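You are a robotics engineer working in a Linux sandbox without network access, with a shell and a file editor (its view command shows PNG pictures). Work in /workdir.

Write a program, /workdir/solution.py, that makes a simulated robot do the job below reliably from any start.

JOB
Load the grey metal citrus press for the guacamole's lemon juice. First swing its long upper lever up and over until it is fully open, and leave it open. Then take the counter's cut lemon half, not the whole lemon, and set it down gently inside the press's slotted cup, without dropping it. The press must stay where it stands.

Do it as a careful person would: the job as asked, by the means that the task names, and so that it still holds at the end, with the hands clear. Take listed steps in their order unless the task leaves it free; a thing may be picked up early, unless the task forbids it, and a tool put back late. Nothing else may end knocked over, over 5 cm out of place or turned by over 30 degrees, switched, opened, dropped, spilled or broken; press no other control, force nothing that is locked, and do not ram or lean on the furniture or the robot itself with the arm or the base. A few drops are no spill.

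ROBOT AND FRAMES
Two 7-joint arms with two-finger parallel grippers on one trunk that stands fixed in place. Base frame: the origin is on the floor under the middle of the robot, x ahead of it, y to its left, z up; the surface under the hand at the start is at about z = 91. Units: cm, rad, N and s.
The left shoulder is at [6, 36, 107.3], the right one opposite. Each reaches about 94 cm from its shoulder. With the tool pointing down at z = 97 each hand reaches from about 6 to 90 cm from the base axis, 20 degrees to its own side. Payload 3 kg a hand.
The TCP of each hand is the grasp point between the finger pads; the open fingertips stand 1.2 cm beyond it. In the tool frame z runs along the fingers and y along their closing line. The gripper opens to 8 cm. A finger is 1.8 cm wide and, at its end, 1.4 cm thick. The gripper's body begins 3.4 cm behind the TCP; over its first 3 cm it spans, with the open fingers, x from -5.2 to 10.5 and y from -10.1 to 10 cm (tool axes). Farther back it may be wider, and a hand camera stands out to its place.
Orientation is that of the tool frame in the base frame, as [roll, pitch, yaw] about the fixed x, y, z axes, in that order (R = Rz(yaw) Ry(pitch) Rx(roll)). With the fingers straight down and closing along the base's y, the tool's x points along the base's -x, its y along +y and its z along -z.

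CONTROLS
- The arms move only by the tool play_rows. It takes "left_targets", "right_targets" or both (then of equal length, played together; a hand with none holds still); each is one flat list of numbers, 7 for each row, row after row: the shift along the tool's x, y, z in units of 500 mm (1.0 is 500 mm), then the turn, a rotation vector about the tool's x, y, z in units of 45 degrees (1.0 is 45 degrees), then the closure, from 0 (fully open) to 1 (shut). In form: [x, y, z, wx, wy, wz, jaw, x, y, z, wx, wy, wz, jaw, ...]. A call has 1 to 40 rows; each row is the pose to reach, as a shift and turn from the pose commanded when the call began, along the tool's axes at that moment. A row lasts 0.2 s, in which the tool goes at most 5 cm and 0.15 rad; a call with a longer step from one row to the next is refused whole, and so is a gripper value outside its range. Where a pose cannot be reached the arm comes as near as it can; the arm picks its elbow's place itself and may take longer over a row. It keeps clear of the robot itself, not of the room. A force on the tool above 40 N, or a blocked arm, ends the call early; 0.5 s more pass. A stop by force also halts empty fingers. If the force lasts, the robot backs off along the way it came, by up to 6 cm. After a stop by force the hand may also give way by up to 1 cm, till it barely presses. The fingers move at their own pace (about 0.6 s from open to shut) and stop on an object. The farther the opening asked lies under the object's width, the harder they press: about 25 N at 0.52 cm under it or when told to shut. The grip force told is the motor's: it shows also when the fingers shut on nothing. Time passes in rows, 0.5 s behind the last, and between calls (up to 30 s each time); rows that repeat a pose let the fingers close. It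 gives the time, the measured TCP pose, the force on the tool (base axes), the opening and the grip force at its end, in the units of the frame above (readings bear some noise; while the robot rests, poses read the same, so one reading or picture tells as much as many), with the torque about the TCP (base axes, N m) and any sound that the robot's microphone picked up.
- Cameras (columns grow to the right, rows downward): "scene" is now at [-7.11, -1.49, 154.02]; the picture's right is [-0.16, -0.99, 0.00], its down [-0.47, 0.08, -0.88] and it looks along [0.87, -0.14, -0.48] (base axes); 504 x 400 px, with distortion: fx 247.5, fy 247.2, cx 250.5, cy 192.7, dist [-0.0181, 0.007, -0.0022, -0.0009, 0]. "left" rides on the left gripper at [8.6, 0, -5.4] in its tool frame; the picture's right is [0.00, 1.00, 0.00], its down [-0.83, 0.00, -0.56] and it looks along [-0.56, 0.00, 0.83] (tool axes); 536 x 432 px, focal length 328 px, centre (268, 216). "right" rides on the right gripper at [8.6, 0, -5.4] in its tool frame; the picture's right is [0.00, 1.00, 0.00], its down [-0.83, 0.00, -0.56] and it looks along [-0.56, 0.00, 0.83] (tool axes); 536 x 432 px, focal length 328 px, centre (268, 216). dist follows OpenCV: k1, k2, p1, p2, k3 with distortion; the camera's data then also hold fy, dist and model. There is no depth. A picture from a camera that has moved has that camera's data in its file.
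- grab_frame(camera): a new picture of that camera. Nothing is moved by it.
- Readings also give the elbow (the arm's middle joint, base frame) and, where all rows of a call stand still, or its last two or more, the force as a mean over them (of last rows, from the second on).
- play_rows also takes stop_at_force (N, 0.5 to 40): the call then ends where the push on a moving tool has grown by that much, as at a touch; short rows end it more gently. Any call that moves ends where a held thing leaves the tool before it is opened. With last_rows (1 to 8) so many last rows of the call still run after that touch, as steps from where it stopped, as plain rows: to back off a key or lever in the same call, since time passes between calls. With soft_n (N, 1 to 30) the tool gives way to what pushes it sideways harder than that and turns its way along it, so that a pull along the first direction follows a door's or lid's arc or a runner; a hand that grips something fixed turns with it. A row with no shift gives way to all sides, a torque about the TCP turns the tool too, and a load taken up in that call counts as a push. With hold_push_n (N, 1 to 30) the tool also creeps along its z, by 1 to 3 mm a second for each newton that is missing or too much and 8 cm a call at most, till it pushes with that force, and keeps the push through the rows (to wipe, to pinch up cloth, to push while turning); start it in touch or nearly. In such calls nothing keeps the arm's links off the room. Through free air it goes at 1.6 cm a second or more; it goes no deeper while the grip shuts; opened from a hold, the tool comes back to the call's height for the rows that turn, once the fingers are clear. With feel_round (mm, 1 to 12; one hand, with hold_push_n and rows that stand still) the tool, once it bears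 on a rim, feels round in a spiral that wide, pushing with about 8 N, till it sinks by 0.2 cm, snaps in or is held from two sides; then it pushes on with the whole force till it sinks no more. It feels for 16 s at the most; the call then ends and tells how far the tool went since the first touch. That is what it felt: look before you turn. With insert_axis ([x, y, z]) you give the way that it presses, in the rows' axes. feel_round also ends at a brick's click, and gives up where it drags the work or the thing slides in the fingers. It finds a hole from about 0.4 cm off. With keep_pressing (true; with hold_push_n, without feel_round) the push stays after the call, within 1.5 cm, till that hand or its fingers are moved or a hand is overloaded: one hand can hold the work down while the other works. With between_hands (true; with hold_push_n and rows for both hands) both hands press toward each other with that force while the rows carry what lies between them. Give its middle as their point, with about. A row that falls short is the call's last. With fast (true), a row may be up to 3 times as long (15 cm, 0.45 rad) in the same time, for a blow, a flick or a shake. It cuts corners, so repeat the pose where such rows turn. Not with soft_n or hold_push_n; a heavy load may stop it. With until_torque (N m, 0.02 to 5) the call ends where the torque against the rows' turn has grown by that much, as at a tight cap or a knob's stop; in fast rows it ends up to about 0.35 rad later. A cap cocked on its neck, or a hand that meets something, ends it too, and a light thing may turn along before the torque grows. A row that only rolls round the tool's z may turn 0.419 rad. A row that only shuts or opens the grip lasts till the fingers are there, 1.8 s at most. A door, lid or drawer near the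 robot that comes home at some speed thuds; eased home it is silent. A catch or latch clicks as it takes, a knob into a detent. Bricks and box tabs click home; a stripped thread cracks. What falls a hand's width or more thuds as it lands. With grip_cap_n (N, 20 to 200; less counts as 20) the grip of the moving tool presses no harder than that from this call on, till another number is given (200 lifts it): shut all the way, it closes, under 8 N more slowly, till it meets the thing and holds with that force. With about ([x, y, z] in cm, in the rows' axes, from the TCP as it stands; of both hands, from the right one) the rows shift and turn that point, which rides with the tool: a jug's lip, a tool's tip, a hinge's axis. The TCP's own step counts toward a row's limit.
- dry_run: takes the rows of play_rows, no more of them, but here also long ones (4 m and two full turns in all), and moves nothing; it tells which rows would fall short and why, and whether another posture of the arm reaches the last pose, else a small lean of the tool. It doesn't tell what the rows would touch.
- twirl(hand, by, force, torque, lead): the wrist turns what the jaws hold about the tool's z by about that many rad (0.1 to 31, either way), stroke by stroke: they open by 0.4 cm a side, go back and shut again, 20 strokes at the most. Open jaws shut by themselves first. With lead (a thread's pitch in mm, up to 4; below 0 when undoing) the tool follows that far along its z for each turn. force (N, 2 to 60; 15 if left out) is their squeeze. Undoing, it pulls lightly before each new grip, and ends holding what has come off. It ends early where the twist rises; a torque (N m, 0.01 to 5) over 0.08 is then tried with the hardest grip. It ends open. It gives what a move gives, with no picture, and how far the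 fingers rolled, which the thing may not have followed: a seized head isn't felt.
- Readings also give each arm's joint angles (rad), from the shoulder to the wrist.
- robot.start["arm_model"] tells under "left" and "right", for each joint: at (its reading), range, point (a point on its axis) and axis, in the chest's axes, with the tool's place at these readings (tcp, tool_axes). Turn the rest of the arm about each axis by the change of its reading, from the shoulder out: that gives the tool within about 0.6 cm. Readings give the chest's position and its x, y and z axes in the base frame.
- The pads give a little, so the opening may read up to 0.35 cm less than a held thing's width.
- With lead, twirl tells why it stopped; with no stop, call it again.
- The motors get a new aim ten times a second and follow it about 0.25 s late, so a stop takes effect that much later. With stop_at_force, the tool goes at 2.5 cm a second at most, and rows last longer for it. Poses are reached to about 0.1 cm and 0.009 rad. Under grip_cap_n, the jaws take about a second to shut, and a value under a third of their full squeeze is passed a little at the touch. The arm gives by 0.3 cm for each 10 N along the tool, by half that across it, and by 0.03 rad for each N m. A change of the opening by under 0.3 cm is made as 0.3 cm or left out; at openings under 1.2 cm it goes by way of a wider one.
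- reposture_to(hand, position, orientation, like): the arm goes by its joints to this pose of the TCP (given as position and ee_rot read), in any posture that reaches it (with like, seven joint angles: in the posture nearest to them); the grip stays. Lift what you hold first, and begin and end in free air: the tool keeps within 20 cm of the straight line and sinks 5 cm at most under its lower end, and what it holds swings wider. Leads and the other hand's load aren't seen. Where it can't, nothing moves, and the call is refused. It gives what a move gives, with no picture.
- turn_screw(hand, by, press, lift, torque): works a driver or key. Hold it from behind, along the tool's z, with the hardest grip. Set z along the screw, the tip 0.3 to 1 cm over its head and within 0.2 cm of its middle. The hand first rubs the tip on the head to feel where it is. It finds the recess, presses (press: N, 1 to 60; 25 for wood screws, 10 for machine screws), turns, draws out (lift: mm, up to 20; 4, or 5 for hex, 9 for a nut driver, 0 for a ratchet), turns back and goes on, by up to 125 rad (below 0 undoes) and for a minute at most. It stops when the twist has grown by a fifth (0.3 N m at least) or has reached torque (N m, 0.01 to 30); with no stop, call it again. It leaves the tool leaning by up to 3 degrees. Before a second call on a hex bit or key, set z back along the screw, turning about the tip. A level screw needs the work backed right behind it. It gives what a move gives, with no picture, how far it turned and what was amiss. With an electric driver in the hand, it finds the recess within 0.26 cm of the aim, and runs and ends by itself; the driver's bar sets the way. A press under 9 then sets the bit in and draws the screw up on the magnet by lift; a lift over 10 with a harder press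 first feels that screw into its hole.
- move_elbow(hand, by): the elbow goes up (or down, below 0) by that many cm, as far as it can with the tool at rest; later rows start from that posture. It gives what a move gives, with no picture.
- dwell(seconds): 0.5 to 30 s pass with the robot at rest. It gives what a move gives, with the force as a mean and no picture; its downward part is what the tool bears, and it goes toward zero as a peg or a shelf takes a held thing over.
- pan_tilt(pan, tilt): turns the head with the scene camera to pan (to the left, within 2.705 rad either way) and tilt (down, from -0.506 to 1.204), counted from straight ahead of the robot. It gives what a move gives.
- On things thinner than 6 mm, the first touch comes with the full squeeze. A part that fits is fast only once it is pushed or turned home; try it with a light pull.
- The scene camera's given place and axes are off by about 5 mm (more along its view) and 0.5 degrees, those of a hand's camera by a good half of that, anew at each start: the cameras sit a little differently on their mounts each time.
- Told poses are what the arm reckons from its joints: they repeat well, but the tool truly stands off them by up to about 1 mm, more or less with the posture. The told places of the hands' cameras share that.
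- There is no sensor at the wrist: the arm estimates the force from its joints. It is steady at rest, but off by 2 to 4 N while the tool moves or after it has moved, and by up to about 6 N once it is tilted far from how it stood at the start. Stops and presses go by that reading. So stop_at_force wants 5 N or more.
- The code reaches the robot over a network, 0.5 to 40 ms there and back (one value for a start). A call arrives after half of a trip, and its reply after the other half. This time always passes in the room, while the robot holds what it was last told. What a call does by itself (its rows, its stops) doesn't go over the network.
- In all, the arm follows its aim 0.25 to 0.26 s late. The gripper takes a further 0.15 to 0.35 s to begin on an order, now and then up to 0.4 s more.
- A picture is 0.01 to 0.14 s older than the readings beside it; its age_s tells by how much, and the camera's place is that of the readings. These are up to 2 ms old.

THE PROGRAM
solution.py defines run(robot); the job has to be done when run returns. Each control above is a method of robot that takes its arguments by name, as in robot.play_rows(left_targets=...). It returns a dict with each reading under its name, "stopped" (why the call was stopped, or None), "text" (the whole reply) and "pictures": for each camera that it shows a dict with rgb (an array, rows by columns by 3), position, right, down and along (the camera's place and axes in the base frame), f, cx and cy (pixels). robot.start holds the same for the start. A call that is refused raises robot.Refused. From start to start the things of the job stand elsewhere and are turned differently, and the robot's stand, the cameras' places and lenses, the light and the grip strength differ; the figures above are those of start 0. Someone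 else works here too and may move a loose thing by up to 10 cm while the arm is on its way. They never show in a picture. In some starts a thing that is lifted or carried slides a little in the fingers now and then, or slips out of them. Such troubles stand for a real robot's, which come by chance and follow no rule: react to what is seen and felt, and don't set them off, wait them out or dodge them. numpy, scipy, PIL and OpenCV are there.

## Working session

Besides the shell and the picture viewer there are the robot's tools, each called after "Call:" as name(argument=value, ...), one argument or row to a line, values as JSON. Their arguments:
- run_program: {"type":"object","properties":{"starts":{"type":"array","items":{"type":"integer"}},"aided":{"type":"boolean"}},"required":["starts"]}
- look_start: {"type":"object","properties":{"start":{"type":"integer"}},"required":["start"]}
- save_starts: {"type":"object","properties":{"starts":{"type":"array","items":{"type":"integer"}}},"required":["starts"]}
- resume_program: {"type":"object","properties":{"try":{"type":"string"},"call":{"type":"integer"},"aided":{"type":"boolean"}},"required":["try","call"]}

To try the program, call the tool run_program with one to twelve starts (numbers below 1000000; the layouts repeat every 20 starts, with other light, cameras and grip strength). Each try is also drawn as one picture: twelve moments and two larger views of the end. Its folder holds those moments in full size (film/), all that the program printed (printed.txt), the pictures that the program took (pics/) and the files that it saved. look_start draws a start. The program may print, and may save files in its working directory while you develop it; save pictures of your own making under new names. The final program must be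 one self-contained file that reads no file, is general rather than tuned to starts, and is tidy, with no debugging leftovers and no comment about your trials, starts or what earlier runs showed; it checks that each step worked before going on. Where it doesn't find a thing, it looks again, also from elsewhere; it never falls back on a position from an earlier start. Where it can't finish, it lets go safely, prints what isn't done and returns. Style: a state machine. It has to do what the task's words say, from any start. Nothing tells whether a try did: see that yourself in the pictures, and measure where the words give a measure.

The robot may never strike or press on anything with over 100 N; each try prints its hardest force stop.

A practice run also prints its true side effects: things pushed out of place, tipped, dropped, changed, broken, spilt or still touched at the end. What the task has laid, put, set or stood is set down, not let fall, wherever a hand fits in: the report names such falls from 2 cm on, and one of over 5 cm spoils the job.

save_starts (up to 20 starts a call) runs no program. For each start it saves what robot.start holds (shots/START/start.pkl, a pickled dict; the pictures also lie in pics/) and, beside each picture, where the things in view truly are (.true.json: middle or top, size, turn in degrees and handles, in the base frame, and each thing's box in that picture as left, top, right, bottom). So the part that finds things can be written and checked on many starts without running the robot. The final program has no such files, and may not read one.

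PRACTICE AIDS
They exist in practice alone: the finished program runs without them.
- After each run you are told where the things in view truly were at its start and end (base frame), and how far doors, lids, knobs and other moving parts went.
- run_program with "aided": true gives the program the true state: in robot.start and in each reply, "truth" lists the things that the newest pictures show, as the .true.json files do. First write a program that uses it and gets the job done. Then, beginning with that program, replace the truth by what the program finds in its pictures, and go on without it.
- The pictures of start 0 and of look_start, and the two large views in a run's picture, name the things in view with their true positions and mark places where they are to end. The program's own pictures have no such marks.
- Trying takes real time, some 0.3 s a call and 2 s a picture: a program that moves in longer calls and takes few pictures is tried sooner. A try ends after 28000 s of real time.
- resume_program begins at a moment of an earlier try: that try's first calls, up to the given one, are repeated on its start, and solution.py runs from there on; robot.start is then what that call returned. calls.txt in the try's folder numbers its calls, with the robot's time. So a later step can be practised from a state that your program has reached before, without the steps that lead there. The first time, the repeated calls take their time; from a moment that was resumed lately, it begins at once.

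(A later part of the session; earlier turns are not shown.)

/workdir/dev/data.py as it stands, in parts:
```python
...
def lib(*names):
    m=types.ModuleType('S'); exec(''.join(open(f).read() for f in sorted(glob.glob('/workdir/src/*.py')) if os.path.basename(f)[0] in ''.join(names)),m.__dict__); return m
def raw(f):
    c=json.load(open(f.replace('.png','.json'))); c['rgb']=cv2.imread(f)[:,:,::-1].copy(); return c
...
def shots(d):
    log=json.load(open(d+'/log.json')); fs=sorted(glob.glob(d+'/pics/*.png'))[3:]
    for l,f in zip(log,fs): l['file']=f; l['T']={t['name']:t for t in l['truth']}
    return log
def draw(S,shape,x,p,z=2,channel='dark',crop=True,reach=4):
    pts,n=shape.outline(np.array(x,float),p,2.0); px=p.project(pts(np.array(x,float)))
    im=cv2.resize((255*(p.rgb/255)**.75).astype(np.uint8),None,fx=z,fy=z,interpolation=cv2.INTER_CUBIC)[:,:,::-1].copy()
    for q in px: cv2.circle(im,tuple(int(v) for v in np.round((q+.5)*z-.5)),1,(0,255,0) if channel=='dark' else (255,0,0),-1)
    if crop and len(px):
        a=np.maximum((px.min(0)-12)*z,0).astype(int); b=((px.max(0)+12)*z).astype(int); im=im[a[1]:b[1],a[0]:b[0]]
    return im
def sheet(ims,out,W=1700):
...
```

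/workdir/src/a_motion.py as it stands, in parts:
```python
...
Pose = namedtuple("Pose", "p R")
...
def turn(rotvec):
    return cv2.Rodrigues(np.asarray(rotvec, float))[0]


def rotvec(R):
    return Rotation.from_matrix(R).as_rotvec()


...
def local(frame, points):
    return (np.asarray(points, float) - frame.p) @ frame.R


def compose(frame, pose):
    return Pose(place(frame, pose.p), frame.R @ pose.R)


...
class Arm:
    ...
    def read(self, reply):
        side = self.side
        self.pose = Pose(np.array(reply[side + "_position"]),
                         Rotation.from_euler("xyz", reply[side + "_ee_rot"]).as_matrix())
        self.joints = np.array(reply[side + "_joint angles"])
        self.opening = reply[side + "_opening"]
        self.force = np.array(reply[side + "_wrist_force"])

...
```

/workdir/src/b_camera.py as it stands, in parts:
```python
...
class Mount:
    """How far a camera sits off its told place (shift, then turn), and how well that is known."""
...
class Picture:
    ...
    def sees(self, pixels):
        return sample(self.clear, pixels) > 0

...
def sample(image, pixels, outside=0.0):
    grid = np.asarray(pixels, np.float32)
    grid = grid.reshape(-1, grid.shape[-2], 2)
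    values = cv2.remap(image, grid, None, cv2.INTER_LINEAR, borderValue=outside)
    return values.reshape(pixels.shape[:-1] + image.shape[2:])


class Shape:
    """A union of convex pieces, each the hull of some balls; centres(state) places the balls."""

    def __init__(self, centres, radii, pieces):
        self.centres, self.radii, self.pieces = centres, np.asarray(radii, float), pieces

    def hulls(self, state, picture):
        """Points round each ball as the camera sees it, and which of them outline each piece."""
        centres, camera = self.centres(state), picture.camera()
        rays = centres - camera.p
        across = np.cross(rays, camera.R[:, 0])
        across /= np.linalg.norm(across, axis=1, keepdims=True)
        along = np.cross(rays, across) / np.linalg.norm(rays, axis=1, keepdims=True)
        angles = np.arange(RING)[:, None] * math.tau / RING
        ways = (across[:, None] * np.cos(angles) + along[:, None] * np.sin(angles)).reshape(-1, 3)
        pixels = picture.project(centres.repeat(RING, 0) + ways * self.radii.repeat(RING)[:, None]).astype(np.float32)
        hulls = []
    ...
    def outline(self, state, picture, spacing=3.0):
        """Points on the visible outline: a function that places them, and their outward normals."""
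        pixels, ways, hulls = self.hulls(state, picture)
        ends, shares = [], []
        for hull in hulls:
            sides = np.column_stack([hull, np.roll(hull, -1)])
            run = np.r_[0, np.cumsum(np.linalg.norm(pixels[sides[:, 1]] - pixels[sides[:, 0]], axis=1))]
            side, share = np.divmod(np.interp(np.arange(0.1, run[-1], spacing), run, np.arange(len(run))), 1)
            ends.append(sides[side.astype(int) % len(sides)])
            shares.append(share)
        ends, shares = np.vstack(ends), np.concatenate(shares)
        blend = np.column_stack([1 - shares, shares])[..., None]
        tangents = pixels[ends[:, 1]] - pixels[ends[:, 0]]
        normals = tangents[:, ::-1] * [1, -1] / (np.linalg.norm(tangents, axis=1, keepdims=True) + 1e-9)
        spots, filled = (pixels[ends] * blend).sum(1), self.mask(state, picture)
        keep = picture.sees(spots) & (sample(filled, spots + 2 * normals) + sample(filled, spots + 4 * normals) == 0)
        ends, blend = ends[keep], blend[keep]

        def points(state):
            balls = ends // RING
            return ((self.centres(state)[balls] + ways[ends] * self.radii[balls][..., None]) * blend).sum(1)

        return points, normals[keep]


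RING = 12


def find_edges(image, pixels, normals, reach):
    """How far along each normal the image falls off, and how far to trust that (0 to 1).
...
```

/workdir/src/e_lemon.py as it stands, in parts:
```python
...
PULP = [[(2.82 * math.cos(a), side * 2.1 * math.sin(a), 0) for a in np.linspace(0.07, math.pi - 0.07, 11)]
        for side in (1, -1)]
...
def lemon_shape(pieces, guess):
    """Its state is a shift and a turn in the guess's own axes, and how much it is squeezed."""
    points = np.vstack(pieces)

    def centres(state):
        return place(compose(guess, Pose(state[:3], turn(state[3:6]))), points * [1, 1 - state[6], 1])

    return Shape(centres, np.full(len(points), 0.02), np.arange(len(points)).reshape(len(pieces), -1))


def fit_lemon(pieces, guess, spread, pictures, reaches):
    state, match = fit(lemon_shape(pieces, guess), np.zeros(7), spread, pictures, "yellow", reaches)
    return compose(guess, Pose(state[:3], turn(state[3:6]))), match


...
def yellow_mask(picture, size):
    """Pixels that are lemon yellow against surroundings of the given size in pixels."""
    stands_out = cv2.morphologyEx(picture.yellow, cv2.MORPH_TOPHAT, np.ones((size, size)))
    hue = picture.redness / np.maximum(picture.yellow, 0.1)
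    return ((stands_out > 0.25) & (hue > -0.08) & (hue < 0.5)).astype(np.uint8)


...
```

Call:
run_program(
  starts=[15,16,17,19,24,29,138,1043,20471,533300],
  aided=true,
)

```text
start 15: the program ran to its end; ended at 110 s after 52 calls; force stops 0; side effects: none; picture: runs/013_start15/film.png
truly, at the start (base frame, cm): citrus press lever middle [82.4, -1.5, 99.4], turned to 143.0 degrees (shut 143.0, open 0.0); lemon half middle [69.9, -7.7, 92.6]
truly, at the end (base frame, cm): citrus press lever middle [78.2, -9.4, 104.0], turned to -0.0 degrees (shut 143.0, open 0.0); lemon half middle [81.2, -3.7, 96.0]; citrus press cup top [81.4, -3.7, 93.6], turned -119.0 degrees; slotted strainer middle [82.4, -2.3, 96.2], turned -119.0 degrees; citrus press middle [84.4, 1.7, 96.0], turned -119.0 degrees; tablespoon middle [82.6, -21.5, 97.2], turned 169.0 degrees; peeled avocado half middle [77.2, -19.8, 92.9]; peeled avocado half middle [70.8, -19.7, 92.9]; tomato piece middle [79.1, -22.3, 95.3]; tomato piece middle [76.9, -22.7, 95.3]; tomato piece middle [80.9, -21.6, 94.4]; peeled avocado half middle [71.9, -23.5, 95.0]; tomato piece middle [78.8, -24.2, 95.5]; tomato piece middle [77.3, -24.3, 95.2]; avocado chunk middle [78.9, -23.4, 93.7]; tomato piece middle [76.0, -24.9, 95.1]
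truly, parts that move: citrus press lever turns from 143 (shut) to 0 (open) degrees: 143 at the start, -0 to 143 on the way, -0 at the end; pepper mill head turns from 0 (shut) to 360 (open) degrees: 0 at the start, 0 to 0 on the way, 0 at the end

start 16: the program ran to its end; ended at 95 s after 50 calls; force stops 0; side effects: none; picture: runs/013_start16/film.png
truly, at the start (base frame, cm): citrus press lever middle [82.4, -1.5, 99.4], turned to 143.0 degrees (shut 143.0, open 0.0); lemon half middle [57.5, -2.5, 92.6]; potato masher middle [58.0, 32.0, 94.0], turned 95.0 degrees; pepper mill head middle [30.0, -50.0, 105.3], turned to 0.0 degrees (shut 0.0, open 360.0); fork middle [66.5, 31.0, 92.1], turned 88.0 degrees
truly, at the end (base frame, cm): citrus press lever middle [78.2, -9.5, 104.0], turned to -0.0 degrees (shut 143.0, open 0.0); lemon half middle [80.1, -4.2, 96.5]; citrus press cup top [81.4, -3.7, 93.6], turned -119.0 degrees; slotted strainer middle [82.3, -2.3, 96.2], turned -119.0 degrees; citrus press middle [84.3, 1.8, 96.0], turned -119.0 degrees; tablespoon middle [82.6, -21.5, 97.2], turned 169.0 degrees; peeled avocado half middle [77.2, -19.8, 92.9]; peeled avocado half middle [70.8, -19.7, 92.9]; tomato piece middle [79.1, -22.3, 95.3]; tomato piece middle [76.9, -22.7, 95.3]; tomato piece middle [80.9, -21.6, 94.4]; peeled avocado half middle [71.9, -23.5, 95.0]; tomato piece middle [78.8, -24.2, 95.5]; tomato piece middle [77.3, -24.3, 95.2]; avocado chunk middle [78.9, -23.4, 93.7]; tomato piece middle [76.0, -24.9, 95.1]
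truly, parts that move: citrus press lever turns from 143 (shut) to 0 (open) degrees: 143 at the start, -0 to 143 on the way, -0 at the end; pepper mill head turns from 0 (shut) to 360 (open) degrees: 0 at the start, 0 to 0 on the way, 0 at the end

start 17: the program ran to its end; ended at 103 s after 51 calls; force stops 0; side effects: none; picture: runs/013_start17/film.png
truly, at the start (base frame, cm): citrus press lever middle [82.4, -6.6, 99.4], turned to 143.0 degrees (shut 143.0, open 0.0); lemon half middle [67.7, 3.9, 92.6]; citrus press cup top [81.3, -8.7, 93.6], turned -117.0 degrees; potato masher middle [58.0, 27.0, 94.0], turned 95.0 degrees
truly, at the end (base frame, cm): citrus press lever middle [78.3, -14.5, 104.0], turned to -0.0 degrees (shut 143.0, open 0.0); lemon half middle [80.8, -9.6, 96.5]; citrus press cup top [81.3, -8.7, 93.6], turned -118.0 degrees; slotted strainer middle [82.3, -7.3, 96.2], turned -118.0 degrees; citrus press middle [84.2, -3.2, 96.0], turned -118.0 degrees; tablespoon middle [82.6, -26.5, 97.2], turned 169.0 degrees; peeled avocado half middle [77.2, -24.9, 92.9]; peeled avocado half middle [70.8, -24.7, 92.9]; tomato piece middle [79.1, -27.3, 95.3]; tomato piece middle [76.9, -27.7, 95.3]; tomato piece middle [80.8, -26.6, 94.4]; peeled avocado half middle [71.9, -28.5, 95.0]; tomato piece middle [78.8, -29.2, 95.5]; tomato piece middle [77.3, -29.3, 95.2]; avocado chunk middle [78.9, -28.4, 93.7]; tomato piece middle [75.9, -29.9, 95.1]
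truly, parts that move: citrus press lever turns from 143 (shut) to 0 (open) degrees: 143 at the start, -0 to 143 on the way, -0 at the end; pepper mill head turns from 0 (shut) to 360 (open) degrees: 0 at the start, 0 to 0 on the way, 0 at the end

start 19: the program ran to its end; ended at 98 s after 50 calls; force stops 0; side effects: none; picture: runs/013_start19/film.png
truly, at the start (base frame, cm): citrus press lever middle [82.4, 3.4, 99.4], turned to 143.0 degrees (shut 143.0, open 0.0); lemon half middle [65.7, 0.4, 92.6]; citrus press cup top [81.3, 1.3, 93.6], turned -117.0 degrees; tomato piece middle [74.0, -24.0, 96.0]; green chilli piece middle [74.6, -25.7, 96.0]; tomato piece middle [73.3, -25.1, 95.4]; green chilli piece middle [73.3, -23.6, 95.4]; tomato piece middle [75.6, -24.8, 96.3]; tomato piece middle [76.0, -26.3, 96.5]; tomato piece middle [73.7, -22.6, 95.4]; peeled avocado half middle [71.9, -18.5, 95.0]; peeled avocado half middle [67.4, -21.4, 92.9]; tomato piece middle [75.4, -22.7, 95.8]; tomato piece middle [74.5, -21.2, 95.5]; tomato piece middle [76.6, -23.4, 96.2]; tomato piece middle [77.4, -25.2, 96.4]
truly, at the end (base frame, cm): citrus press lever middle [78.3, -4.5, 104.0], turned to -0.0 degrees (shut 143.0, open 0.0); lemon half middle [81.3, 1.3, 96.1]; citrus press cup top [81.3, 1.3, 93.6], turned -118.0 degrees; slotted strainer middle [82.3, 2.7, 96.2], turned -118.0 degrees; citrus press middle [84.2, 6.8, 96.0], turned -118.0 degrees; tablespoon middle [82.6, -16.5, 97.2], turned 169.0 degrees; peeled avocado half middle [77.2, -14.9, 92.9]; peeled avocado half middle [70.8, -14.7, 92.9]; tomato piece middle [79.1, -17.3, 95.3]; tomato piece middle [76.9, -17.7, 95.3]; tomato piece middle [80.8,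 -16.6, 94.4]; peeled avocado half middle [71.9, -18.5, 95.0]; tomato piece middle [78.8, -19.2, 95.5]; tomato piece middle [77.3, -19.3, 95.2]; avocado chunk middle [78.9, -18.4, 93.7]; tomato piece middle [75.9, -19.9, 95.1]
truly, parts that move: citrus press lever turns from 143 (shut) to 0 (open) degrees: 143 at the start, -0 to 143 on the way, -0 at the end

start 24: the program ran to its end; ended at 103 s after 51 calls; force stops 0; side effects: none; picture: runs/013_start24/film.png
truly, at the start (base frame, cm): citrus press lever middle [82.4, -1.6, 99.4], turned to 143.0 degrees (shut 143.0, open 0.0); lemon half middle [69.1, 11.8, 92.6]; potato masher middle [58.0, 32.0, 94.0], turned 95.0 degrees; fork middle [66.5, 31.0, 92.1], turned 88.0 degrees
truly, at the end (base frame, cm): citrus press lever middle [78.2, -9.5, 104.0], turned to -0.0 degrees (shut 143.0, open 0.0); lemon half middle [80.9, -4.7, 96.6]; citrus press cup top [81.4, -3.7, 93.6], turned -118.0 degrees; slotted strainer middle [82.3, -2.3, 96.2], turned -118.0 degrees; citrus press middle [84.3, 1.8, 96.0], turned -118.0 degrees; tablespoon middle [82.6, -21.5, 97.2], turned 169.0 degrees; peeled avocado half middle [77.2, -19.9, 92.9]; peeled avocado half middle [70.8, -19.7, 92.9]; tomato piece middle [79.1, -22.3, 95.3]; tomato piece middle [76.9, -22.7, 95.3]; tomato piece middle [80.8, -21.6, 94.4]; peeled avocado half middle [71.9, -23.5, 95.0]; tomato piece middle [78.8, -24.2, 95.5]; tomato piece middle [77.3, -24.3, 95.2]; avocado chunk middle [78.9, -23.4, 93.7]; tomato piece middle [75.9, -24.9, 95.1]
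truly, parts that move: citrus press lever turns from 143 (shut) to 0 (open) degrees: 143 at the start, -0 to 143 on the way, -0 at the end; pepper mill head turns from 0 (shut) to 360 (open) degrees: 0 at the start, 0 to 0 on the way, 0 at the end

start 29: the program ran to its end; ended at 109 s after 52 calls; force stops 0; side effects: none; picture: runs/013_start29/film.png
truly, at the start (base frame, cm): citrus press lever middle [82.4, -6.5, 99.4], turned to 143.0 degrees (shut 143.0, open 0.0); lemon half middle [63.2, -7.8, 92.6]; citrus press cup top [81.3, -8.7, 93.6], turned -117.0 degrees; tomato piece middle [74.0, -34.0, 96.0]; green chilli piece middle [73.3, -33.6, 95.4]; tomato piece middle [73.3, -35.1, 95.4]; green chilli piece middle [74.6, -35.7, 96.0]; tomato piece middle [75.6, -34.8, 96.3]; peeled avocado half middle [71.9, -28.5, 95.0]; peeled avocado half middle [67.4, -31.4, 92.9]; tomato piece middle [73.7, -32.6, 95.4]; tomato piece middle [76.0, -36.3, 96.5]; tomato piece middle [74.5, -31.2, 95.5]; tomato piece middle [75.4, -32.7, 95.8]; tomato piece middle [76.6, -33.4, 96.2]; avocado chunk middle [71.7, -32.8, 93.7]
truly, at the end (base frame, cm): citrus press lever middle [78.2, -14.5, 104.0], turned to -0.0 degrees (shut 143.0, open 0.0); lemon half middle [81.2, -8.7, 96.0]; citrus press cup top [81.4, -8.7, 93.6], turned -118.0 degrees; slotted strainer middle [82.3, -7.3, 96.2], turned -118.0 degrees; citrus press middle [84.3, -3.2, 96.0], turned -118.0 degrees; tablespoon middle [82.6, -26.5, 97.2], turned 169.0 degrees; peeled avocado half middle [77.2, -24.8, 92.9]; peeled avocado half middle [70.8, -24.7, 92.9]; tomato piece middle [79.1, -27.3, 95.3]; tomato piece middle [76.9, -27.7, 95.3]; tomato piece middle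 [80.9, -26.6, 94.4]; peeled avocado half middle [71.9, -28.5, 95.0]; tomato piece middle [78.8, -29.2, 95.5]; tomato piece middle [77.3, -29.3, 95.2]; avocado chunk middle [78.9, -28.4, 93.7]; tomato piece middle [76.0, -29.9, 95.1]
truly, parts that move: citrus press lever turns from 143 (shut) to 0 (open) degrees: 143 at the start, -0 to 143 on the way, -0 at the end; pepper mill head turns from 0 (shut) to 360 (open) degrees: 0 at the start, 0 to 0 on the way, 0 at the end

start 138: the program ran to its end; ended at 64 s after 30 calls; force stops 0; side effects: none; picture: runs/013_start138/film.png
truly, at the start (base frame, cm): citrus press lever middle [82.4, -1.6, 99.4], turned to 143.0 degrees (shut 143.0, open 0.0); lemon half middle [67.2, -5.3, 92.6]; potato masher middle [58.0, 32.0, 94.0], turned 95.0 degrees; peeled avocado half middle [71.9, -23.5, 95.0]; tomato piece middle [74.0, -29.0, 96.0]; peeled avocado half middle [67.4, -26.4, 92.9]; tomato piece middle [74.5, -26.2, 95.5]; green chilli piece middle [73.3, -28.6, 95.4]; tomato piece middle [73.7, -27.6, 95.4]; peeled avocado half middle [70.8, -19.7, 92.9]; tomato piece middle [73.3, -30.1, 95.4]; tomato piece middle [75.4, -27.7, 95.8]; tomato piece middle [75.6, -29.8, 96.3]; green chilli piece middle [74.6, -30.7, 96.0]; fork middle [66.5, 31.0, 92.1], turned 88.0 degrees; tomato piece middle [76.6, -28.4, 96.2]
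truly, at the end (base frame, cm): citrus press lever middle [78.2, -9.5, 104.0], turned to -0.0 degrees (shut 143.0, open 0.0); lemon half middle [67.2, -5.3, 92.6]; citrus press cup top [81.3, -3.7, 93.6], turned -118.0 degrees; peeled avocado half middle [70.8, -19.7, 92.9]; slotted strainer middle [82.3, -2.3, 96.2], turned -118.0 degrees; peeled avocado half middle [71.9, -23.5, 95.0]; citrus press middle [84.3, 1.8, 96.0], turned -118.0 degrees; peeled avocado half middle [77.2, -19.9, 92.9]; tomato piece middle [76.9, -22.7, 95.3]; peeled avocado half middle [67.4, -26.4, 92.9]; tablespoon middle [82.6, -21.5, 97.2], turned 169.0 degrees; tomato piece middle [75.9, -24.9, 95.1]; tomato piece middle [79.1, -22.3, 95.3]; tomato piece middle [74.5, -26.2, 95.5]; tomato piece middle [77.3, -24.3, 95.2]; clear food tub middle [74.2, -26.0, 94.6], turned -90.0 degrees
truly, parts that move: citrus press lever turns from 143 (shut) to 0 (open) degrees: 143 at the start, -0 to 143 on the way, -0 at the end
Not done: setting the lemon half in the cup (the lemon half cannot be reached).

start 1043: the program ran to its end; ended at 98 s after 52 calls; force stops 0; side effects: none; picture: runs/013_start1043/film.png
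truly, at the start (base frame, cm): citrus press lever middle [82.4, 3.5, 99.4], turned to 143.0 degrees (shut 143.0, open 0.0); lemon half middle [46.8, 25.6, 92.6]; potato masher middle [58.0, 37.0, 94.0], turned 95.0 degrees; pepper mill head middle [30.0, -45.0, 105.3], turned to 0.0 degrees (shut 0.0, open 360.0); fork middle [66.5, 36.0, 92.1], turned 88.0 degrees
truly, at the end (base frame, cm): citrus press lever middle [78.2, -4.5, 104.0], turned to -0.0 degrees (shut 143.0, open 0.0); lemon half middle [82.0, -0.1, 96.7]; citrus press cup top [81.3, 1.3, 93.6], turned -118.0 degrees; slotted strainer middle [82.2, 2.7, 96.2], turned -117.0 degrees; citrus press middle [84.2, 6.8, 96.0], turned -118.0 degrees; tablespoon middle [82.6, -16.5, 97.2], turned 169.0 degrees; peeled avocado half middle [77.2, -14.8, 92.9]; peeled avocado half middle [70.8, -14.7, 92.9]; tomato piece middle [79.1, -17.3, 95.3]; tomato piece middle [76.9, -17.7, 95.3]; tomato piece middle [80.9, -16.6, 94.4]; peeled avocado half middle [71.9, -18.5, 95.0]; tomato piece middle [78.8, -19.2, 95.5]; tomato piece middle [77.3, -19.3, 95.2]; avocado chunk middle [78.9, -18.4, 93.7]; tomato piece middle [76.0, -19.9, 95.1]
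truly, parts that move: citrus press lever turns from 143 (shut) to 0 (open) degrees: 143 at the start, -0 to 143 on the way, -0 at the end; pepper mill head turns from 0 (shut) to 360 (open) degrees: 0 at the start, 0 to 0 on the way, 0 at the end

start 20471: the program ran to its end; ended at 97 s after 50 calls; force stops 0; side effects: none; picture: runs/013_start20471/film.png
truly, at the start (base frame, cm): citrus press lever middle [82.4, -6.6, 99.4], turned to 143.0 degrees (shut 143.0, open 0.0); lemon half middle [62.2, -7.9, 92.6]; peeled avocado half middle [71.9, -28.5, 95.0]; potato masher middle [58.0, 27.0, 94.0], turned 95.0 degrees; tomato piece middle [74.5, -31.2, 95.5]; tomato piece middle [74.0, -34.0, 96.0]; peeled avocado half middle [67.4, -31.4, 92.9]; green chilli piece middle [73.3, -33.6, 95.4]; tomato piece middle [73.7, -32.6, 95.4]; peeled avocado half middle [70.8, -24.7, 92.9]; tomato piece middle [75.4, -32.7, 95.8]; tomato piece middle [73.3, -35.1, 95.4]; tomato piece middle [75.6, -34.8, 96.3]; green chilli piece middle [74.6, -35.7, 96.0]; tomato piece middle [76.9, -27.7, 95.3]; tomato piece middle [75.9, -29.9, 95.1]
truly, at the end (base frame, cm): citrus press lever middle [78.2, -14.5, 104.0], turned to -0.0 degrees (shut 143.0, open 0.0); lemon half middle [80.8, -9.5, 96.5]; citrus press cup top [81.3, -8.7, 93.6], turned -118.0 degrees; slotted strainer middle [82.3, -7.3, 96.2], turned -118.0 degrees; citrus press middle [84.2, -3.2, 96.0], turned -118.0 degrees; tablespoon middle [82.6, -26.5, 97.2], turned 169.0 degrees; peeled avocado half middle [77.2, -24.9, 92.9]; peeled avocado half middle [70.8, -24.7, 92.9]; tomato piece middle [79.1, -27.3, 95.3]; tomato piece middle [76.9, -27.7, 95.3]; tomato piece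 middle [80.8, -26.6, 94.4]; peeled avocado half middle [71.9, -28.5, 95.0]; tomato piece middle [78.8, -29.2, 95.5]; tomato piece middle [77.3, -29.3, 95.2]; avocado chunk middle [78.9, -28.4, 93.7]; tomato piece middle [75.9, -29.9, 95.1]
truly, parts that move: citrus press lever turns from 143 (shut) to 0 (open) degrees: 143 at the start, -0 to 143 on the way, -0 at the end; pepper mill head turns from 0 (shut) to 360 (open) degrees: 0 at the start, 0 to 0 on the way, 0 at the end

start 533300: the program ran to its end; ended at 105 s after 52 calls; force stops 0; side effects: none; picture: runs/013_start533300/film.png
truly, at the start (base frame, cm): citrus press lever middle [82.4, -1.6, 99.4], turned to 143.0 degrees (shut 143.0, open 0.0); lemon half middle [57.8, 3.7, 92.6]; potato masher middle [58.0, 32.0, 94.0], turned 95.0 degrees; fork middle [66.5, 31.0, 92.1], turned 88.0 degrees
truly, at the end (base frame, cm): citrus press lever middle [78.3, -9.5, 104.0], turned to -0.0 degrees (shut 143.0, open 0.0); lemon half middle [81.4, -4.8, 96.7]; citrus press cup top [81.3, -3.7, 93.6], turned -118.0 degrees; slotted strainer middle [82.3, -2.3, 96.2], turned -118.0 degrees; citrus press middle [84.2, 1.8, 96.0], turned -118.0 degrees; tablespoon middle [82.6, -21.5, 97.2], turned 169.0 degrees; peeled avocado half middle [77.2, -19.9, 92.9]; peeled avocado half middle [70.8, -19.7, 92.9]; tomato piece middle [79.1, -22.3, 95.3]; tomato piece middle [76.9, -22.7, 95.3]; tomato piece middle [80.8, -21.6, 94.4]; peeled avocado half middle [71.9, -23.5, 95.0]; tomato piece middle [78.8, -24.2, 95.5]; tomato piece middle [77.3, -24.3, 95.2]; avocado chunk middle [78.9, -23.4, 93.7]; tomato piece middle [75.9, -24.9, 95.1]
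truly, parts that move: citrus press lever turns from 143 (shut) to 0 (open) degrees: 143 at the start, -0 to 143 on the way, -0 at the end; pepper mill head turns from 0 (shut) to 360 (open) degrees: 0 at the start, 0 to 0 on the way, 0 at the end
```

```bash
cd /workdir && tail -12 runs/013_start138/dev.txt | cut -c1-200; for d in runs/013_*; do echo == $d; grep -oE ' L \[[^]]*\]' $d/dev.txt | head -11 | uniq | tr '\n' ' '; echo; grep -E 'grip |true-in-hand|SHORT|no route' $d/dev.txt | sed -E 's/PIC.*true-in-hand/TIH/' | cut -c7-90 | tr '\n' ';'; echo; done
```

```text
  2.7 PIC 6 left [74.93 1.09 113.89] F [-1.70 0.30 0.60] T (80.00 -6.20 100.20) 1.08 -0.00 L [67.20 -5.30 92.60]
  2.8 PIC 7 left [73.54 1.20 113.13] F [1.30 0.30 0.50] T (80.00 -6.20 100.20) 1.08 -0.00 L [67.20 -5.30 92.60]
  2.9 refit [79.97 -6.21 91.06 1.08 2.49] 0.82
  2.9 STATE find_lemon
  2.9 PIC 8 left [52.76 5.43 125.26] F [-2.20 0.40 0.10] T (80.00 -6.20 100.20) 1.08 -0.00 L [67.20 -5.30 92.60]
  3.1 sightings (([67.10 -5.30] 0.52 0.12) ([90.70 -36.50] 0.44 0.00) ([95.20 -14.80] 0.32 -0.00) ([62.80 33.70] 0.06 0.00) ([85.50 -12.50] 0.09 -0.03) ([69.30 -43.30] 0.00 0.00))
  3.1 PIC 9 left [60.03 -4.10 111.36] F [-0.90 -0.40 0.30] T (80.00 -6.20 100.20) 1.08 -0.00 L [67.20 -5.30 92.60]
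  3.2 lemon [67.13 -5.30 93.49] 74.61 0.83 0.29
  3.2 PIC 10 right [60.03 -4.10 111.36] F [-0.90 -0.40 0.30] T (80.00 -6.20 100.20) 1.08 -0.00 L [67.20 -5.30 92.60]
  3.2 STATE choose_grip
  3.3 grip 74.61 -1.00 34 inf
  3.4 grip -105.39 0.72 36 inf
== runs/013_start1043
 L [46.80 25.60 92.60] 
grip 15.25 0.17 5 7.26;grip -164.75 0.28 21 22.17;TIH [-0.05 -0.12 -0.23];TIH [0.10 0.13 -0.38] in press [5.80 0.35 14.93];TIH [0.15 0.15 -0.38] in press [3.60 -0.62 11.93];TIH [0.06 0.15 -0.45] in press [2.70 -0.66 7.43];no route [73.85 5.75 113.03];
== runs/013_start138
 L [67.20 -5.30 92.60] 
grip 74.61 -1.00 34 inf;grip -105.39 0.72 36 inf;
== runs/013_start15
 L [69.90 -7.70 92.60] 
grip -58.83 0.12 0 2.77;grip 121.17 -1.00 84 inf;TIH [0.07 -0.00 -0.30];TIH [0.10 0.06 -0.09] in press [6.22 0.44 14.86];TIH [0.12 -0.05 -0.19] in press [4.03 -0.56 11.86];TIH [0.11 0.02 -0.13] in press [3.22 -0.55 7.36];
== runs/013_start16
 L [57.50 -2.50 92.60] 
grip 54.28 0.92 0 0.00;grip -125.72 0.79 0 0.00;TIH [0.15 -0.07 -0.16];TIH [0.08 0.03 -0.15] in press [6.25 0.29 14.92];TIH [0.14 0.01 -0.06] in press [4.06 -0.70 11.92];TIH [0.03 0.02 -0.03] in press [3.25 -0.69 7.52];
== runs/013_start17
 L [67.70 3.90 92.60] 
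grip 51.70 1.00 2 2.00;grip -128.30 0.89 1 1.00;TIH [0.01 0.00 -0.17];TIH [0.11 -0.15 -0.23] in press [6.10 0.34 15.15];TIH [0.11 -0.01 -0.14] in press [3.94 -0.70 12.15];TIH [0.06 -0.06 -0.14] in press [3.13 -0.68 7.75];
== runs/013_start19
 L [65.70 0.40 92.60] 
grip -28.24 0.31 0 0.91;grip 151.76 -1.00 57 inf;TIH [0.02 -0.04 -0.17];TIH [-0.02 0.03 0.07] in press [6.42 0.42 15.02];TIH [-0.03 -0.01 0.04] in press [4.25 -0.62 12.02];TIH [-0.00 0.03 0.04] in press [3.45 -0.60 7.52];
== runs/013_start20471
 L [62.20 -7.90 92.60] 
grip -3.91 0.94 3 3.00;grip 176.09 -1.00 18 inf;TIH [0.25 -0.03 -0.43];TIH [0.38 -0.07 -0.97] in press [5.93 0.14 14.98];TIH [0.42 -0.03 -1.02] in press [3.72 -0.81 11.98];TIH [-0.22 -0.17 -0.87] in press [2.96 -0.88 7.48];
== runs/013_start24
 L [69.10 11.80 92.60] 
grip 62.22 1.00 4 4.00;grip -117.78 0.90 2 2.00;TIH [0.03 0.02 -0.23];TIH [-0.10 -0.01 -0.15] in press [6.15 0.36 15.10];TIH [-0.06 0.11 -0.13] in press [4.00 -0.70 12.10];TIH [-0.11 0.07 -0.09] in press [3.28 -0.64 7.60];
== runs/013_start29
 L [63.20 -7.80 92.60] 
grip -75.13 0.40 0 0.05;grip 104.87 -1.00 10 inf;TIH [0.10 0.01 -0.10];TIH [-0.05 -0.01 0.08] in press [6.39 0.48 15.07];TIH [-0.13 -0.16 0.01] in press [4.15 -0.63 12.07];TIH [-0.03 -0.06 0.00] in press [3.34 -0.61 7.57];
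== runs/013_start533300
 L [57.80 3.70 92.60] 
grip 82.51 0.80 1 1.00;grip -97.49 0.68 0 0.00;TIH [0.05 -0.01 -0.18];TIH [0.10 -0.03 -0.02] in press [6.30 0.44 15.13];TIH [-0.05 0.12 -0.01] in press [4.05 -0.65 12.13];TIH [-0.02 0.06 -0.00] in press [3.24 -0.63 7.63];
```

View /workdir/runs/013_start138/film.png

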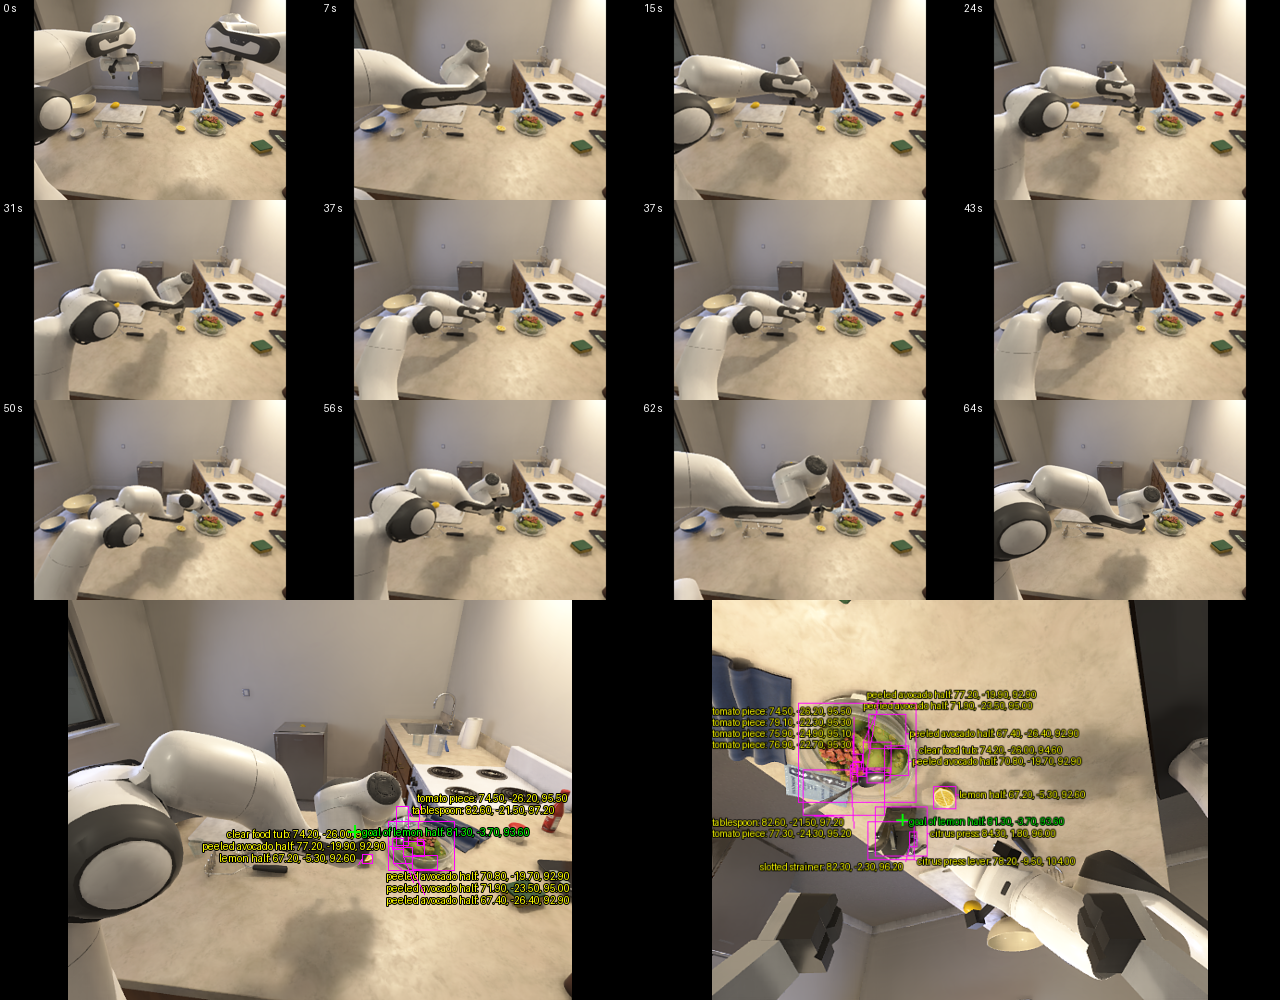

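```bash
cd /workdir && tail -22 runs/013_start20471/dev.txt | cut -c1-230; ls runs/013_start20471/pics | grep png | tail -9; cat dev/mont.py; cat > dev/t20.py <<'E'
from data import *
S=lib('abcdef'); d=sys.argv[1]; L=shots(d); ims=[]
for l in L:
    if l['in_hand']:
        m=S.Mount(1); m.error=np.array(l['mount']); p=S.Picture(raw(l['file']),m,l['gap'])
        g=S.compose(S.Pose(np.array(l['p']),np.array(l['R'])),S.Pose(*map(np.array,l['in_hand'])))
        ims.append(draw(S,S.lemon_shape(S.PULP,g),np.zeros(7),p,1,'yellow',False))
sheet(ims,'/tmp/a.png',1100)
E
python3 dev/t20.py runs/013_start20471
```

```text
  3.4 STATE choose_grip
  3.5 grip -3.91 0.94 3 3.00
  3.6 grip 176.09 -1.00 18 inf
  3.6 STATE take_lemon
  3.6 PIC 11 left [60.21 -7.84 97.60] F [-0.90 3.40 0.20] T (80.00 -11.20 100.20) 1.08 -0.00 L [62.20 -7.90 92.60]
  3.7 last look [-0.06 -0.02 0.06] 0.94
  3.7 STATE lift_lemon
  3.7 PIC 12 left [60.13 -7.76 96.54] F [0.20 1.00 -0.60] T (80.00 -11.20 100.20) 1.08 -0.00 L [62.30 -8.00 95.20] true-in-hand [0.25 -0.03 -0.43]
  3.8 in hand [-0.13 0.01 0.43] [1.49 2.07 0.23] 0.61 3.47
  3.8 STATE carry_lemon
  3.8 PIC 13 left [82.29 -4.30 108.10] F [-1.10 0.60 -1.30] T (80.00 -11.20 100.20) 1.08 -0.00 L [82.60 -5.90 106.10] true-in-hand [0.38 -0.07 -0.97] in press [5.93 0.14 14.98]
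  3.9 in hand [0.01 -0.09 0.10] [1.51 -0.55 -1.57] 0.75 3.39
  3.9 stayed [0.09 0.21 0.00 0.01 0.00] 0.40 0.29
  3.9 STATE lower_lemon
  4.0 PIC 14 left [82.07 -6.75 105.17] F [0.50 2.20 -2.40] T (80.00 -11.20 100.20) 1.08 -0.00 L [82.40 -8.30 103.10] true-in-hand [0.42 -0.03 -1.02] in press [3.72 -0.81 11.98]
  4.0 in hand [0.54 0.01 -0.13] [2.75 -1.87 0.09] 0.76 3.39
  4.0 PIC 15 left [81.73 -7.46 100.62] F [-0.50 2.20 -1.00] T (80.00 -11.20 100.20) 1.08 -0.00 L [82.10 -9.00 98.60] true-in-hand [-0.22 -0.17 -0.87] in press [2.96 -0.88 7.48]
  4.0 STATE release_lemon
  4.1 STATE check_cup
  4.1 PIC 16 left [73.72 -3.32 113.22] F [0.70 2.10 -0.50] T (80.00 -11.20 100.20) 1.08 -0.00 L [80.80 -9.50 96.50] in press [1.91 0.03 5.38]
  4.1 PIC 17 left [75.13 -3.56 113.96] F [0.20 2.80 0.00] T (80.00 -11.20 100.20) 1.08 -0.00 L [80.80 -9.50 96.50] in press [1.91 0.03 5.38]
  4.3 refit [79.92 -11.21 91.14 1.08 2.50] 0.82
038_left.png
039_right.png
043_left.png
048_left.png
052_left.png
054_left.png
057_left.png
062_left.png
065_left.png
import sys,glob,os
from PIL import Image,ImageDraw
def mont(files,out,cols=3,scale=1.0,crop=None):
    ims=[]
    for f in files:
        im=Image.open(f).convert('RGB')
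        if crop: im=im.crop(crop)
        im=im.resize((int(im.width*scale),int(im.height*scale)),Image.LANCZOS)
        ImageDraw.Draw(im).text((3,3),'/'.join(f.split('/')[-3::2]),fill=(255,0,255)); ims.append(im)
    w=max(i.width for i in ims);h=max(i.height for i in ims)
    M=Image.new('RGB',(w*cols,h*((len(ims)+cols-1)//cols)))
    for i,im in enumerate(ims): M.paste(im,(i%cols*w,i//cols*h))
    M.save(out)
if __name__=='__main__':
    mont(sys.argv[4:],sys.argv[1],int(sys.argv[2]),float(sys.argv[3]))
```

View /tmp/a.png

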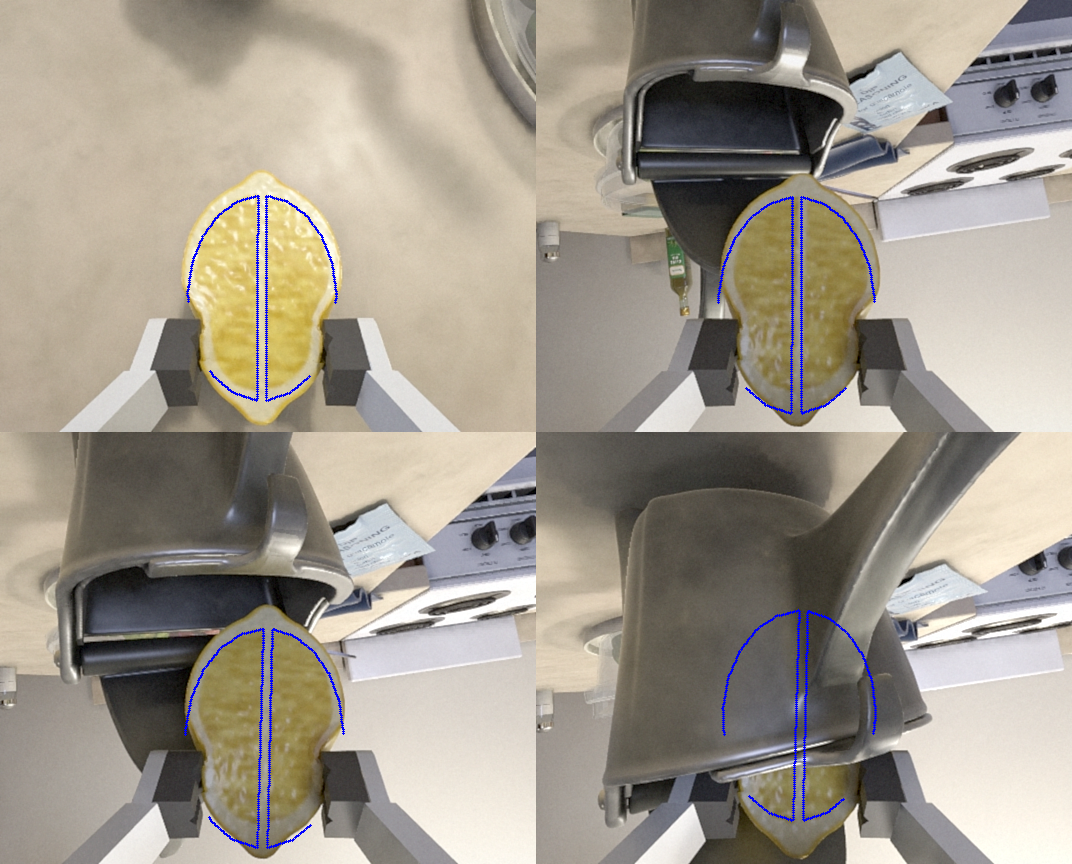

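```bash
cd /workdir && cat > dev/t21.py <<'E'
from data import *
S=lib('abcdef'); ims=[]
for d in sorted(glob.glob('runs/01[23]_*'))[::2]:
    L=[l for l in shots(d) if l['in_hand']]
    for l in L[:2]:
        m=S.Mount(1); m.error=np.array(l['mount']); p=S.Picture(raw(l['file']),m,l['gap'])
        mask=S.yellow_mask(p,221)
        mask=cv2.morphologyEx(mask,cv2.MORPH_CLOSE,np.ones((7,7)))
        im=p.rgb.astype(np.uint8)[:,:,::-1].copy()
        cs=cv2.findContours(mask,cv2.RETR_EXTERNAL,cv2.CHAIN_APPROX_NONE)[0]
        cv2.drawContours(im,cs,-1,(255,0,0),1)
        ims.append(cv2.resize(im[110:,110:430],None,fx=.75,fy=.75,interpolation=cv2.INTER_AREA))
sheet(ims,'/tmp/a.png',1450)
E
python3 dev/t21.py
```

```text
(no output)
```

View /tmp/a.png

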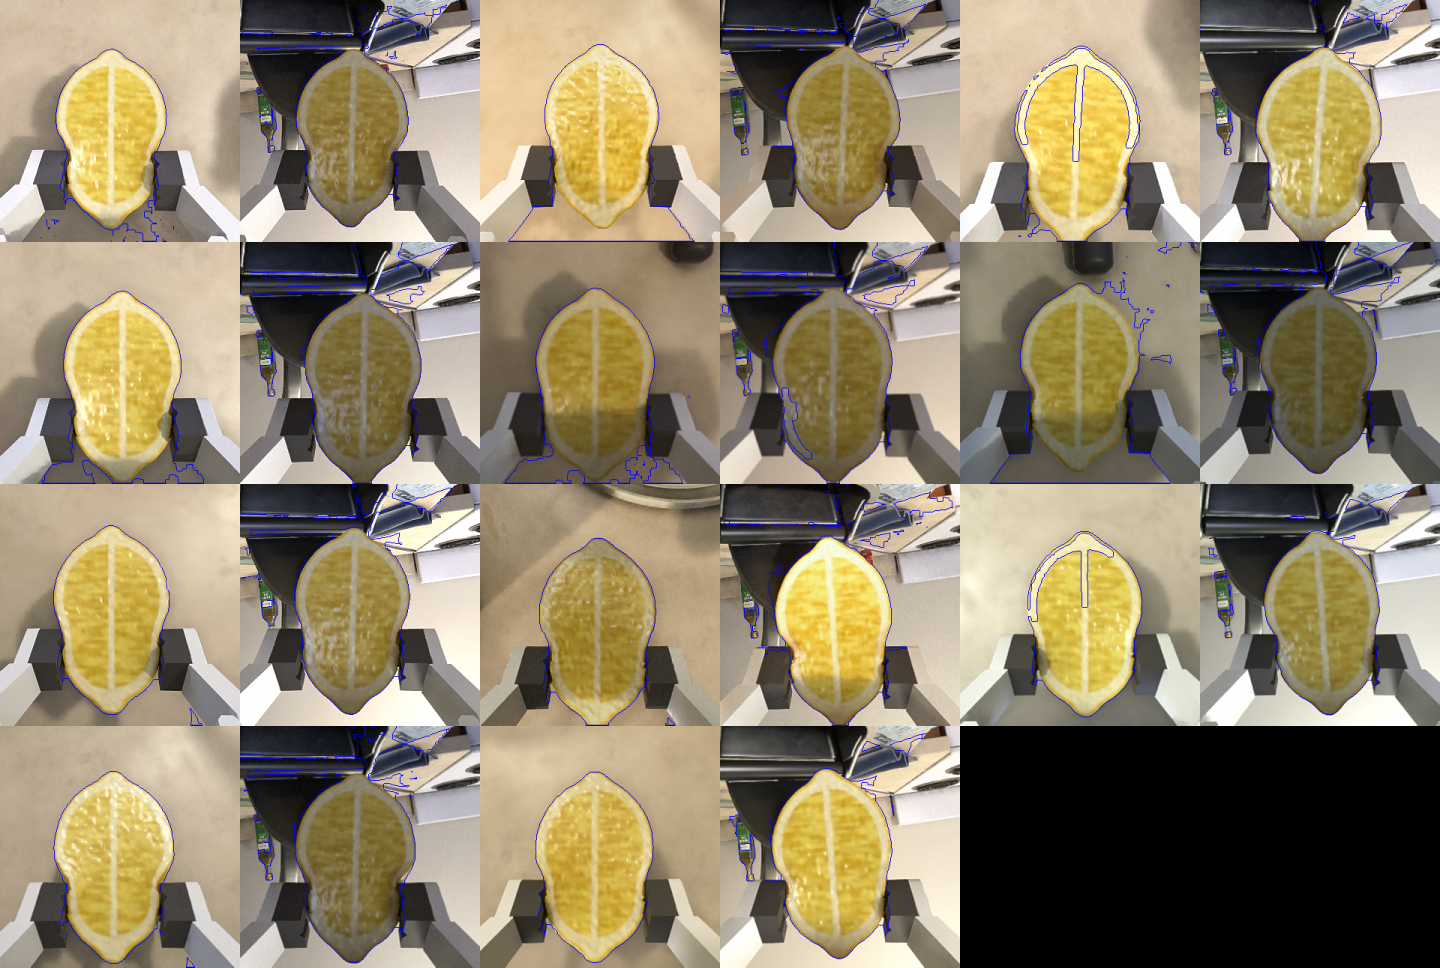

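```bash
cd /workdir && python3 - <<'E'
import re
b=open('src/b_camera.py').read()
b=b.replace('''    """A union of convex pieces, each the hull of some balls; centres(state) places the balls."""

    def __init__(self, centres, radii, pieces):
        self.centres, self.radii, self.pieces = centres, np.asarray(radii, float), pieces
''','''    """A union of convex pieces, each the hull of some balls; centres(state) places the balls.

    In a nested shape, a piece's outline also shows where it lies within another piece.
    """

    def __init__(self, centres, radii, pieces, nested=False):
        self.centres, self.radii, self.pieces, self.nested = centres, np.asarray(radii, float), pieces, nested
''')
b=b.replace('''        keep = picture.sees(spots) & (sample(filled, spots + 2 * normals) + sample(filled, spots + 4 * normals) == 0)
''','''        outermost = sample(filled, spots + 2 * normals) + sample(filled, spots + 4 * normals) == 0
        keep = picture.sees(spots) & (outermost | self.nested)
''')
b=b.replace('''RING = 12


''','').replace('''class Shape:''','''RING = 12


class Shape:''')
open('src/b_camera.py','w').write(b)
e=open('src/e_lemon.py').read()
e=e.replace('''    return Shape(centres, np.full(len(points), 0.02), np.arange(len(points)).reshape(len(pieces), -1))
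''','''    members = np.split(np.arange(len(points)), np.cumsum([len(piece) for piece in pieces[:-1]], dtype=int))
    return Shape(centres, np.full(len(points), 0.02), members, nested=len(pieces) > len(PULP))
''')
open('src/e_lemon.py','w').write(e)
E
cat > dev/t22.py <<'E'
from data import *
S=lib('abcdef'); ims=[]; rng=np.random.default_rng(0)
D=[]
for d in sorted(glob.glob('runs/01[123]_*')):
    L=[l for l in shots(d) if l['in_hand']]
    if not L: continue
    nom=S.Pose(*map(np.array,L[0]['in_hand']))
    for l in L[:3]:
        m=S.Mount(1); m.error=np.array(l['mount']); p=S.Picture(raw(l['file']),m,l['gap'])
        D.append((d,p,S.compose(S.Pose(np.array(l['p']),np.array(l['R'])),nom),np.array(l['T']['lemon half']['centre'])))
sp=[0.6,0.2,0.3,0.1,0.15,0.15,0.05]
for name,pieces in (('pulp',S.PULP),('rind',S.RIND),('both',S.RIND+S.PULP)):
  for pert in (0,1):
    E=[];M=[];A=[]
    for d,p,g,c in D:
        g0=g
        if pert:
            piv=np.array([-1.7,0,-.25]); R=S.turn([0,rng.uniform(-.3,.3),rng.uniform(-.1,.1)])
            g=S.compose(g,S.Pose(piv-R@piv+[rng.uniform(-1,1),0,rng.uniform(-.4,.4)],R))
        f,mt=S.fit_lemon(pieces,g,sp,[p],(36,24,16,10,6,5,4))
        E.append(S.local(f,c)+[0,0,.9]);M.append(mt);A.append(np.degrees(S.rotvec(g0.R.T@f.R)))
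        if name=='both' and not pert and len(E)%5==0: ims.append(draw(S,S.lemon_shape(pieces,f),np.zeros(7),p,1,'yellow'))
    E=np.array(E);A=np.array(A)
    print(name,pert,'mean',E.mean(0).round(2),'sd',E.std(0).round(2),'max',np.abs(E).max(0).round(2),'ang',A.mean(0).round(0),np.abs(A).max(0).round(0),'match',np.percentile(M,[0,10,50]).round(2))
sheet(ims,'/tmp/a.png',1400)
E
python3 dev/t22.py
```

```text
pulp 0 mean [ 0.04 -0.01 -0.11] sd [0.1  0.08 0.2 ] max [0.45 0.21 1.  ] ang [ 1. -1.  0.] [6. 7. 5.] match [0.61 0.75 0.85]
pulp 1 mean [-0.02 -0.02 -0.33] sd [0.26 0.12 0.41] max [1.18 0.56 1.22] ang [ 1. -0.  0.] [20. 15.  5.] match [0.38 0.62 0.79]
rind 0 mean [ 0.04 -0.02 -0.22] sd [0.16 0.16 0.23] max [0.46 0.4  0.61] ang [0. 0. 1.] [ 5. 15.  5.] match [0.34 0.52 0.62]
rind 1 mean [ 0.02 -0.05 -0.09] sd [0.27 0.16 0.36] max [0.96 0.44 0.82] ang [0. 2. 1.] [ 6. 17.  7.] match [0.3  0.5  0.59]
both 0 mean [ 0.03 -0.01 -0.28] sd [0.08 0.08 0.09] max [0.24 0.22 0.51] ang [1. 1. 0.] [ 7. 11.  5.] match [0.55 0.58 0.63]
both 1 mean [-0.01 -0.01 -0.13] sd [0.3  0.12 0.34] max [0.69 0.38 1.03] ang [ 1.  2. -0.] [14. 23.  5.] match [0.35 0.47 0.6 ]
```

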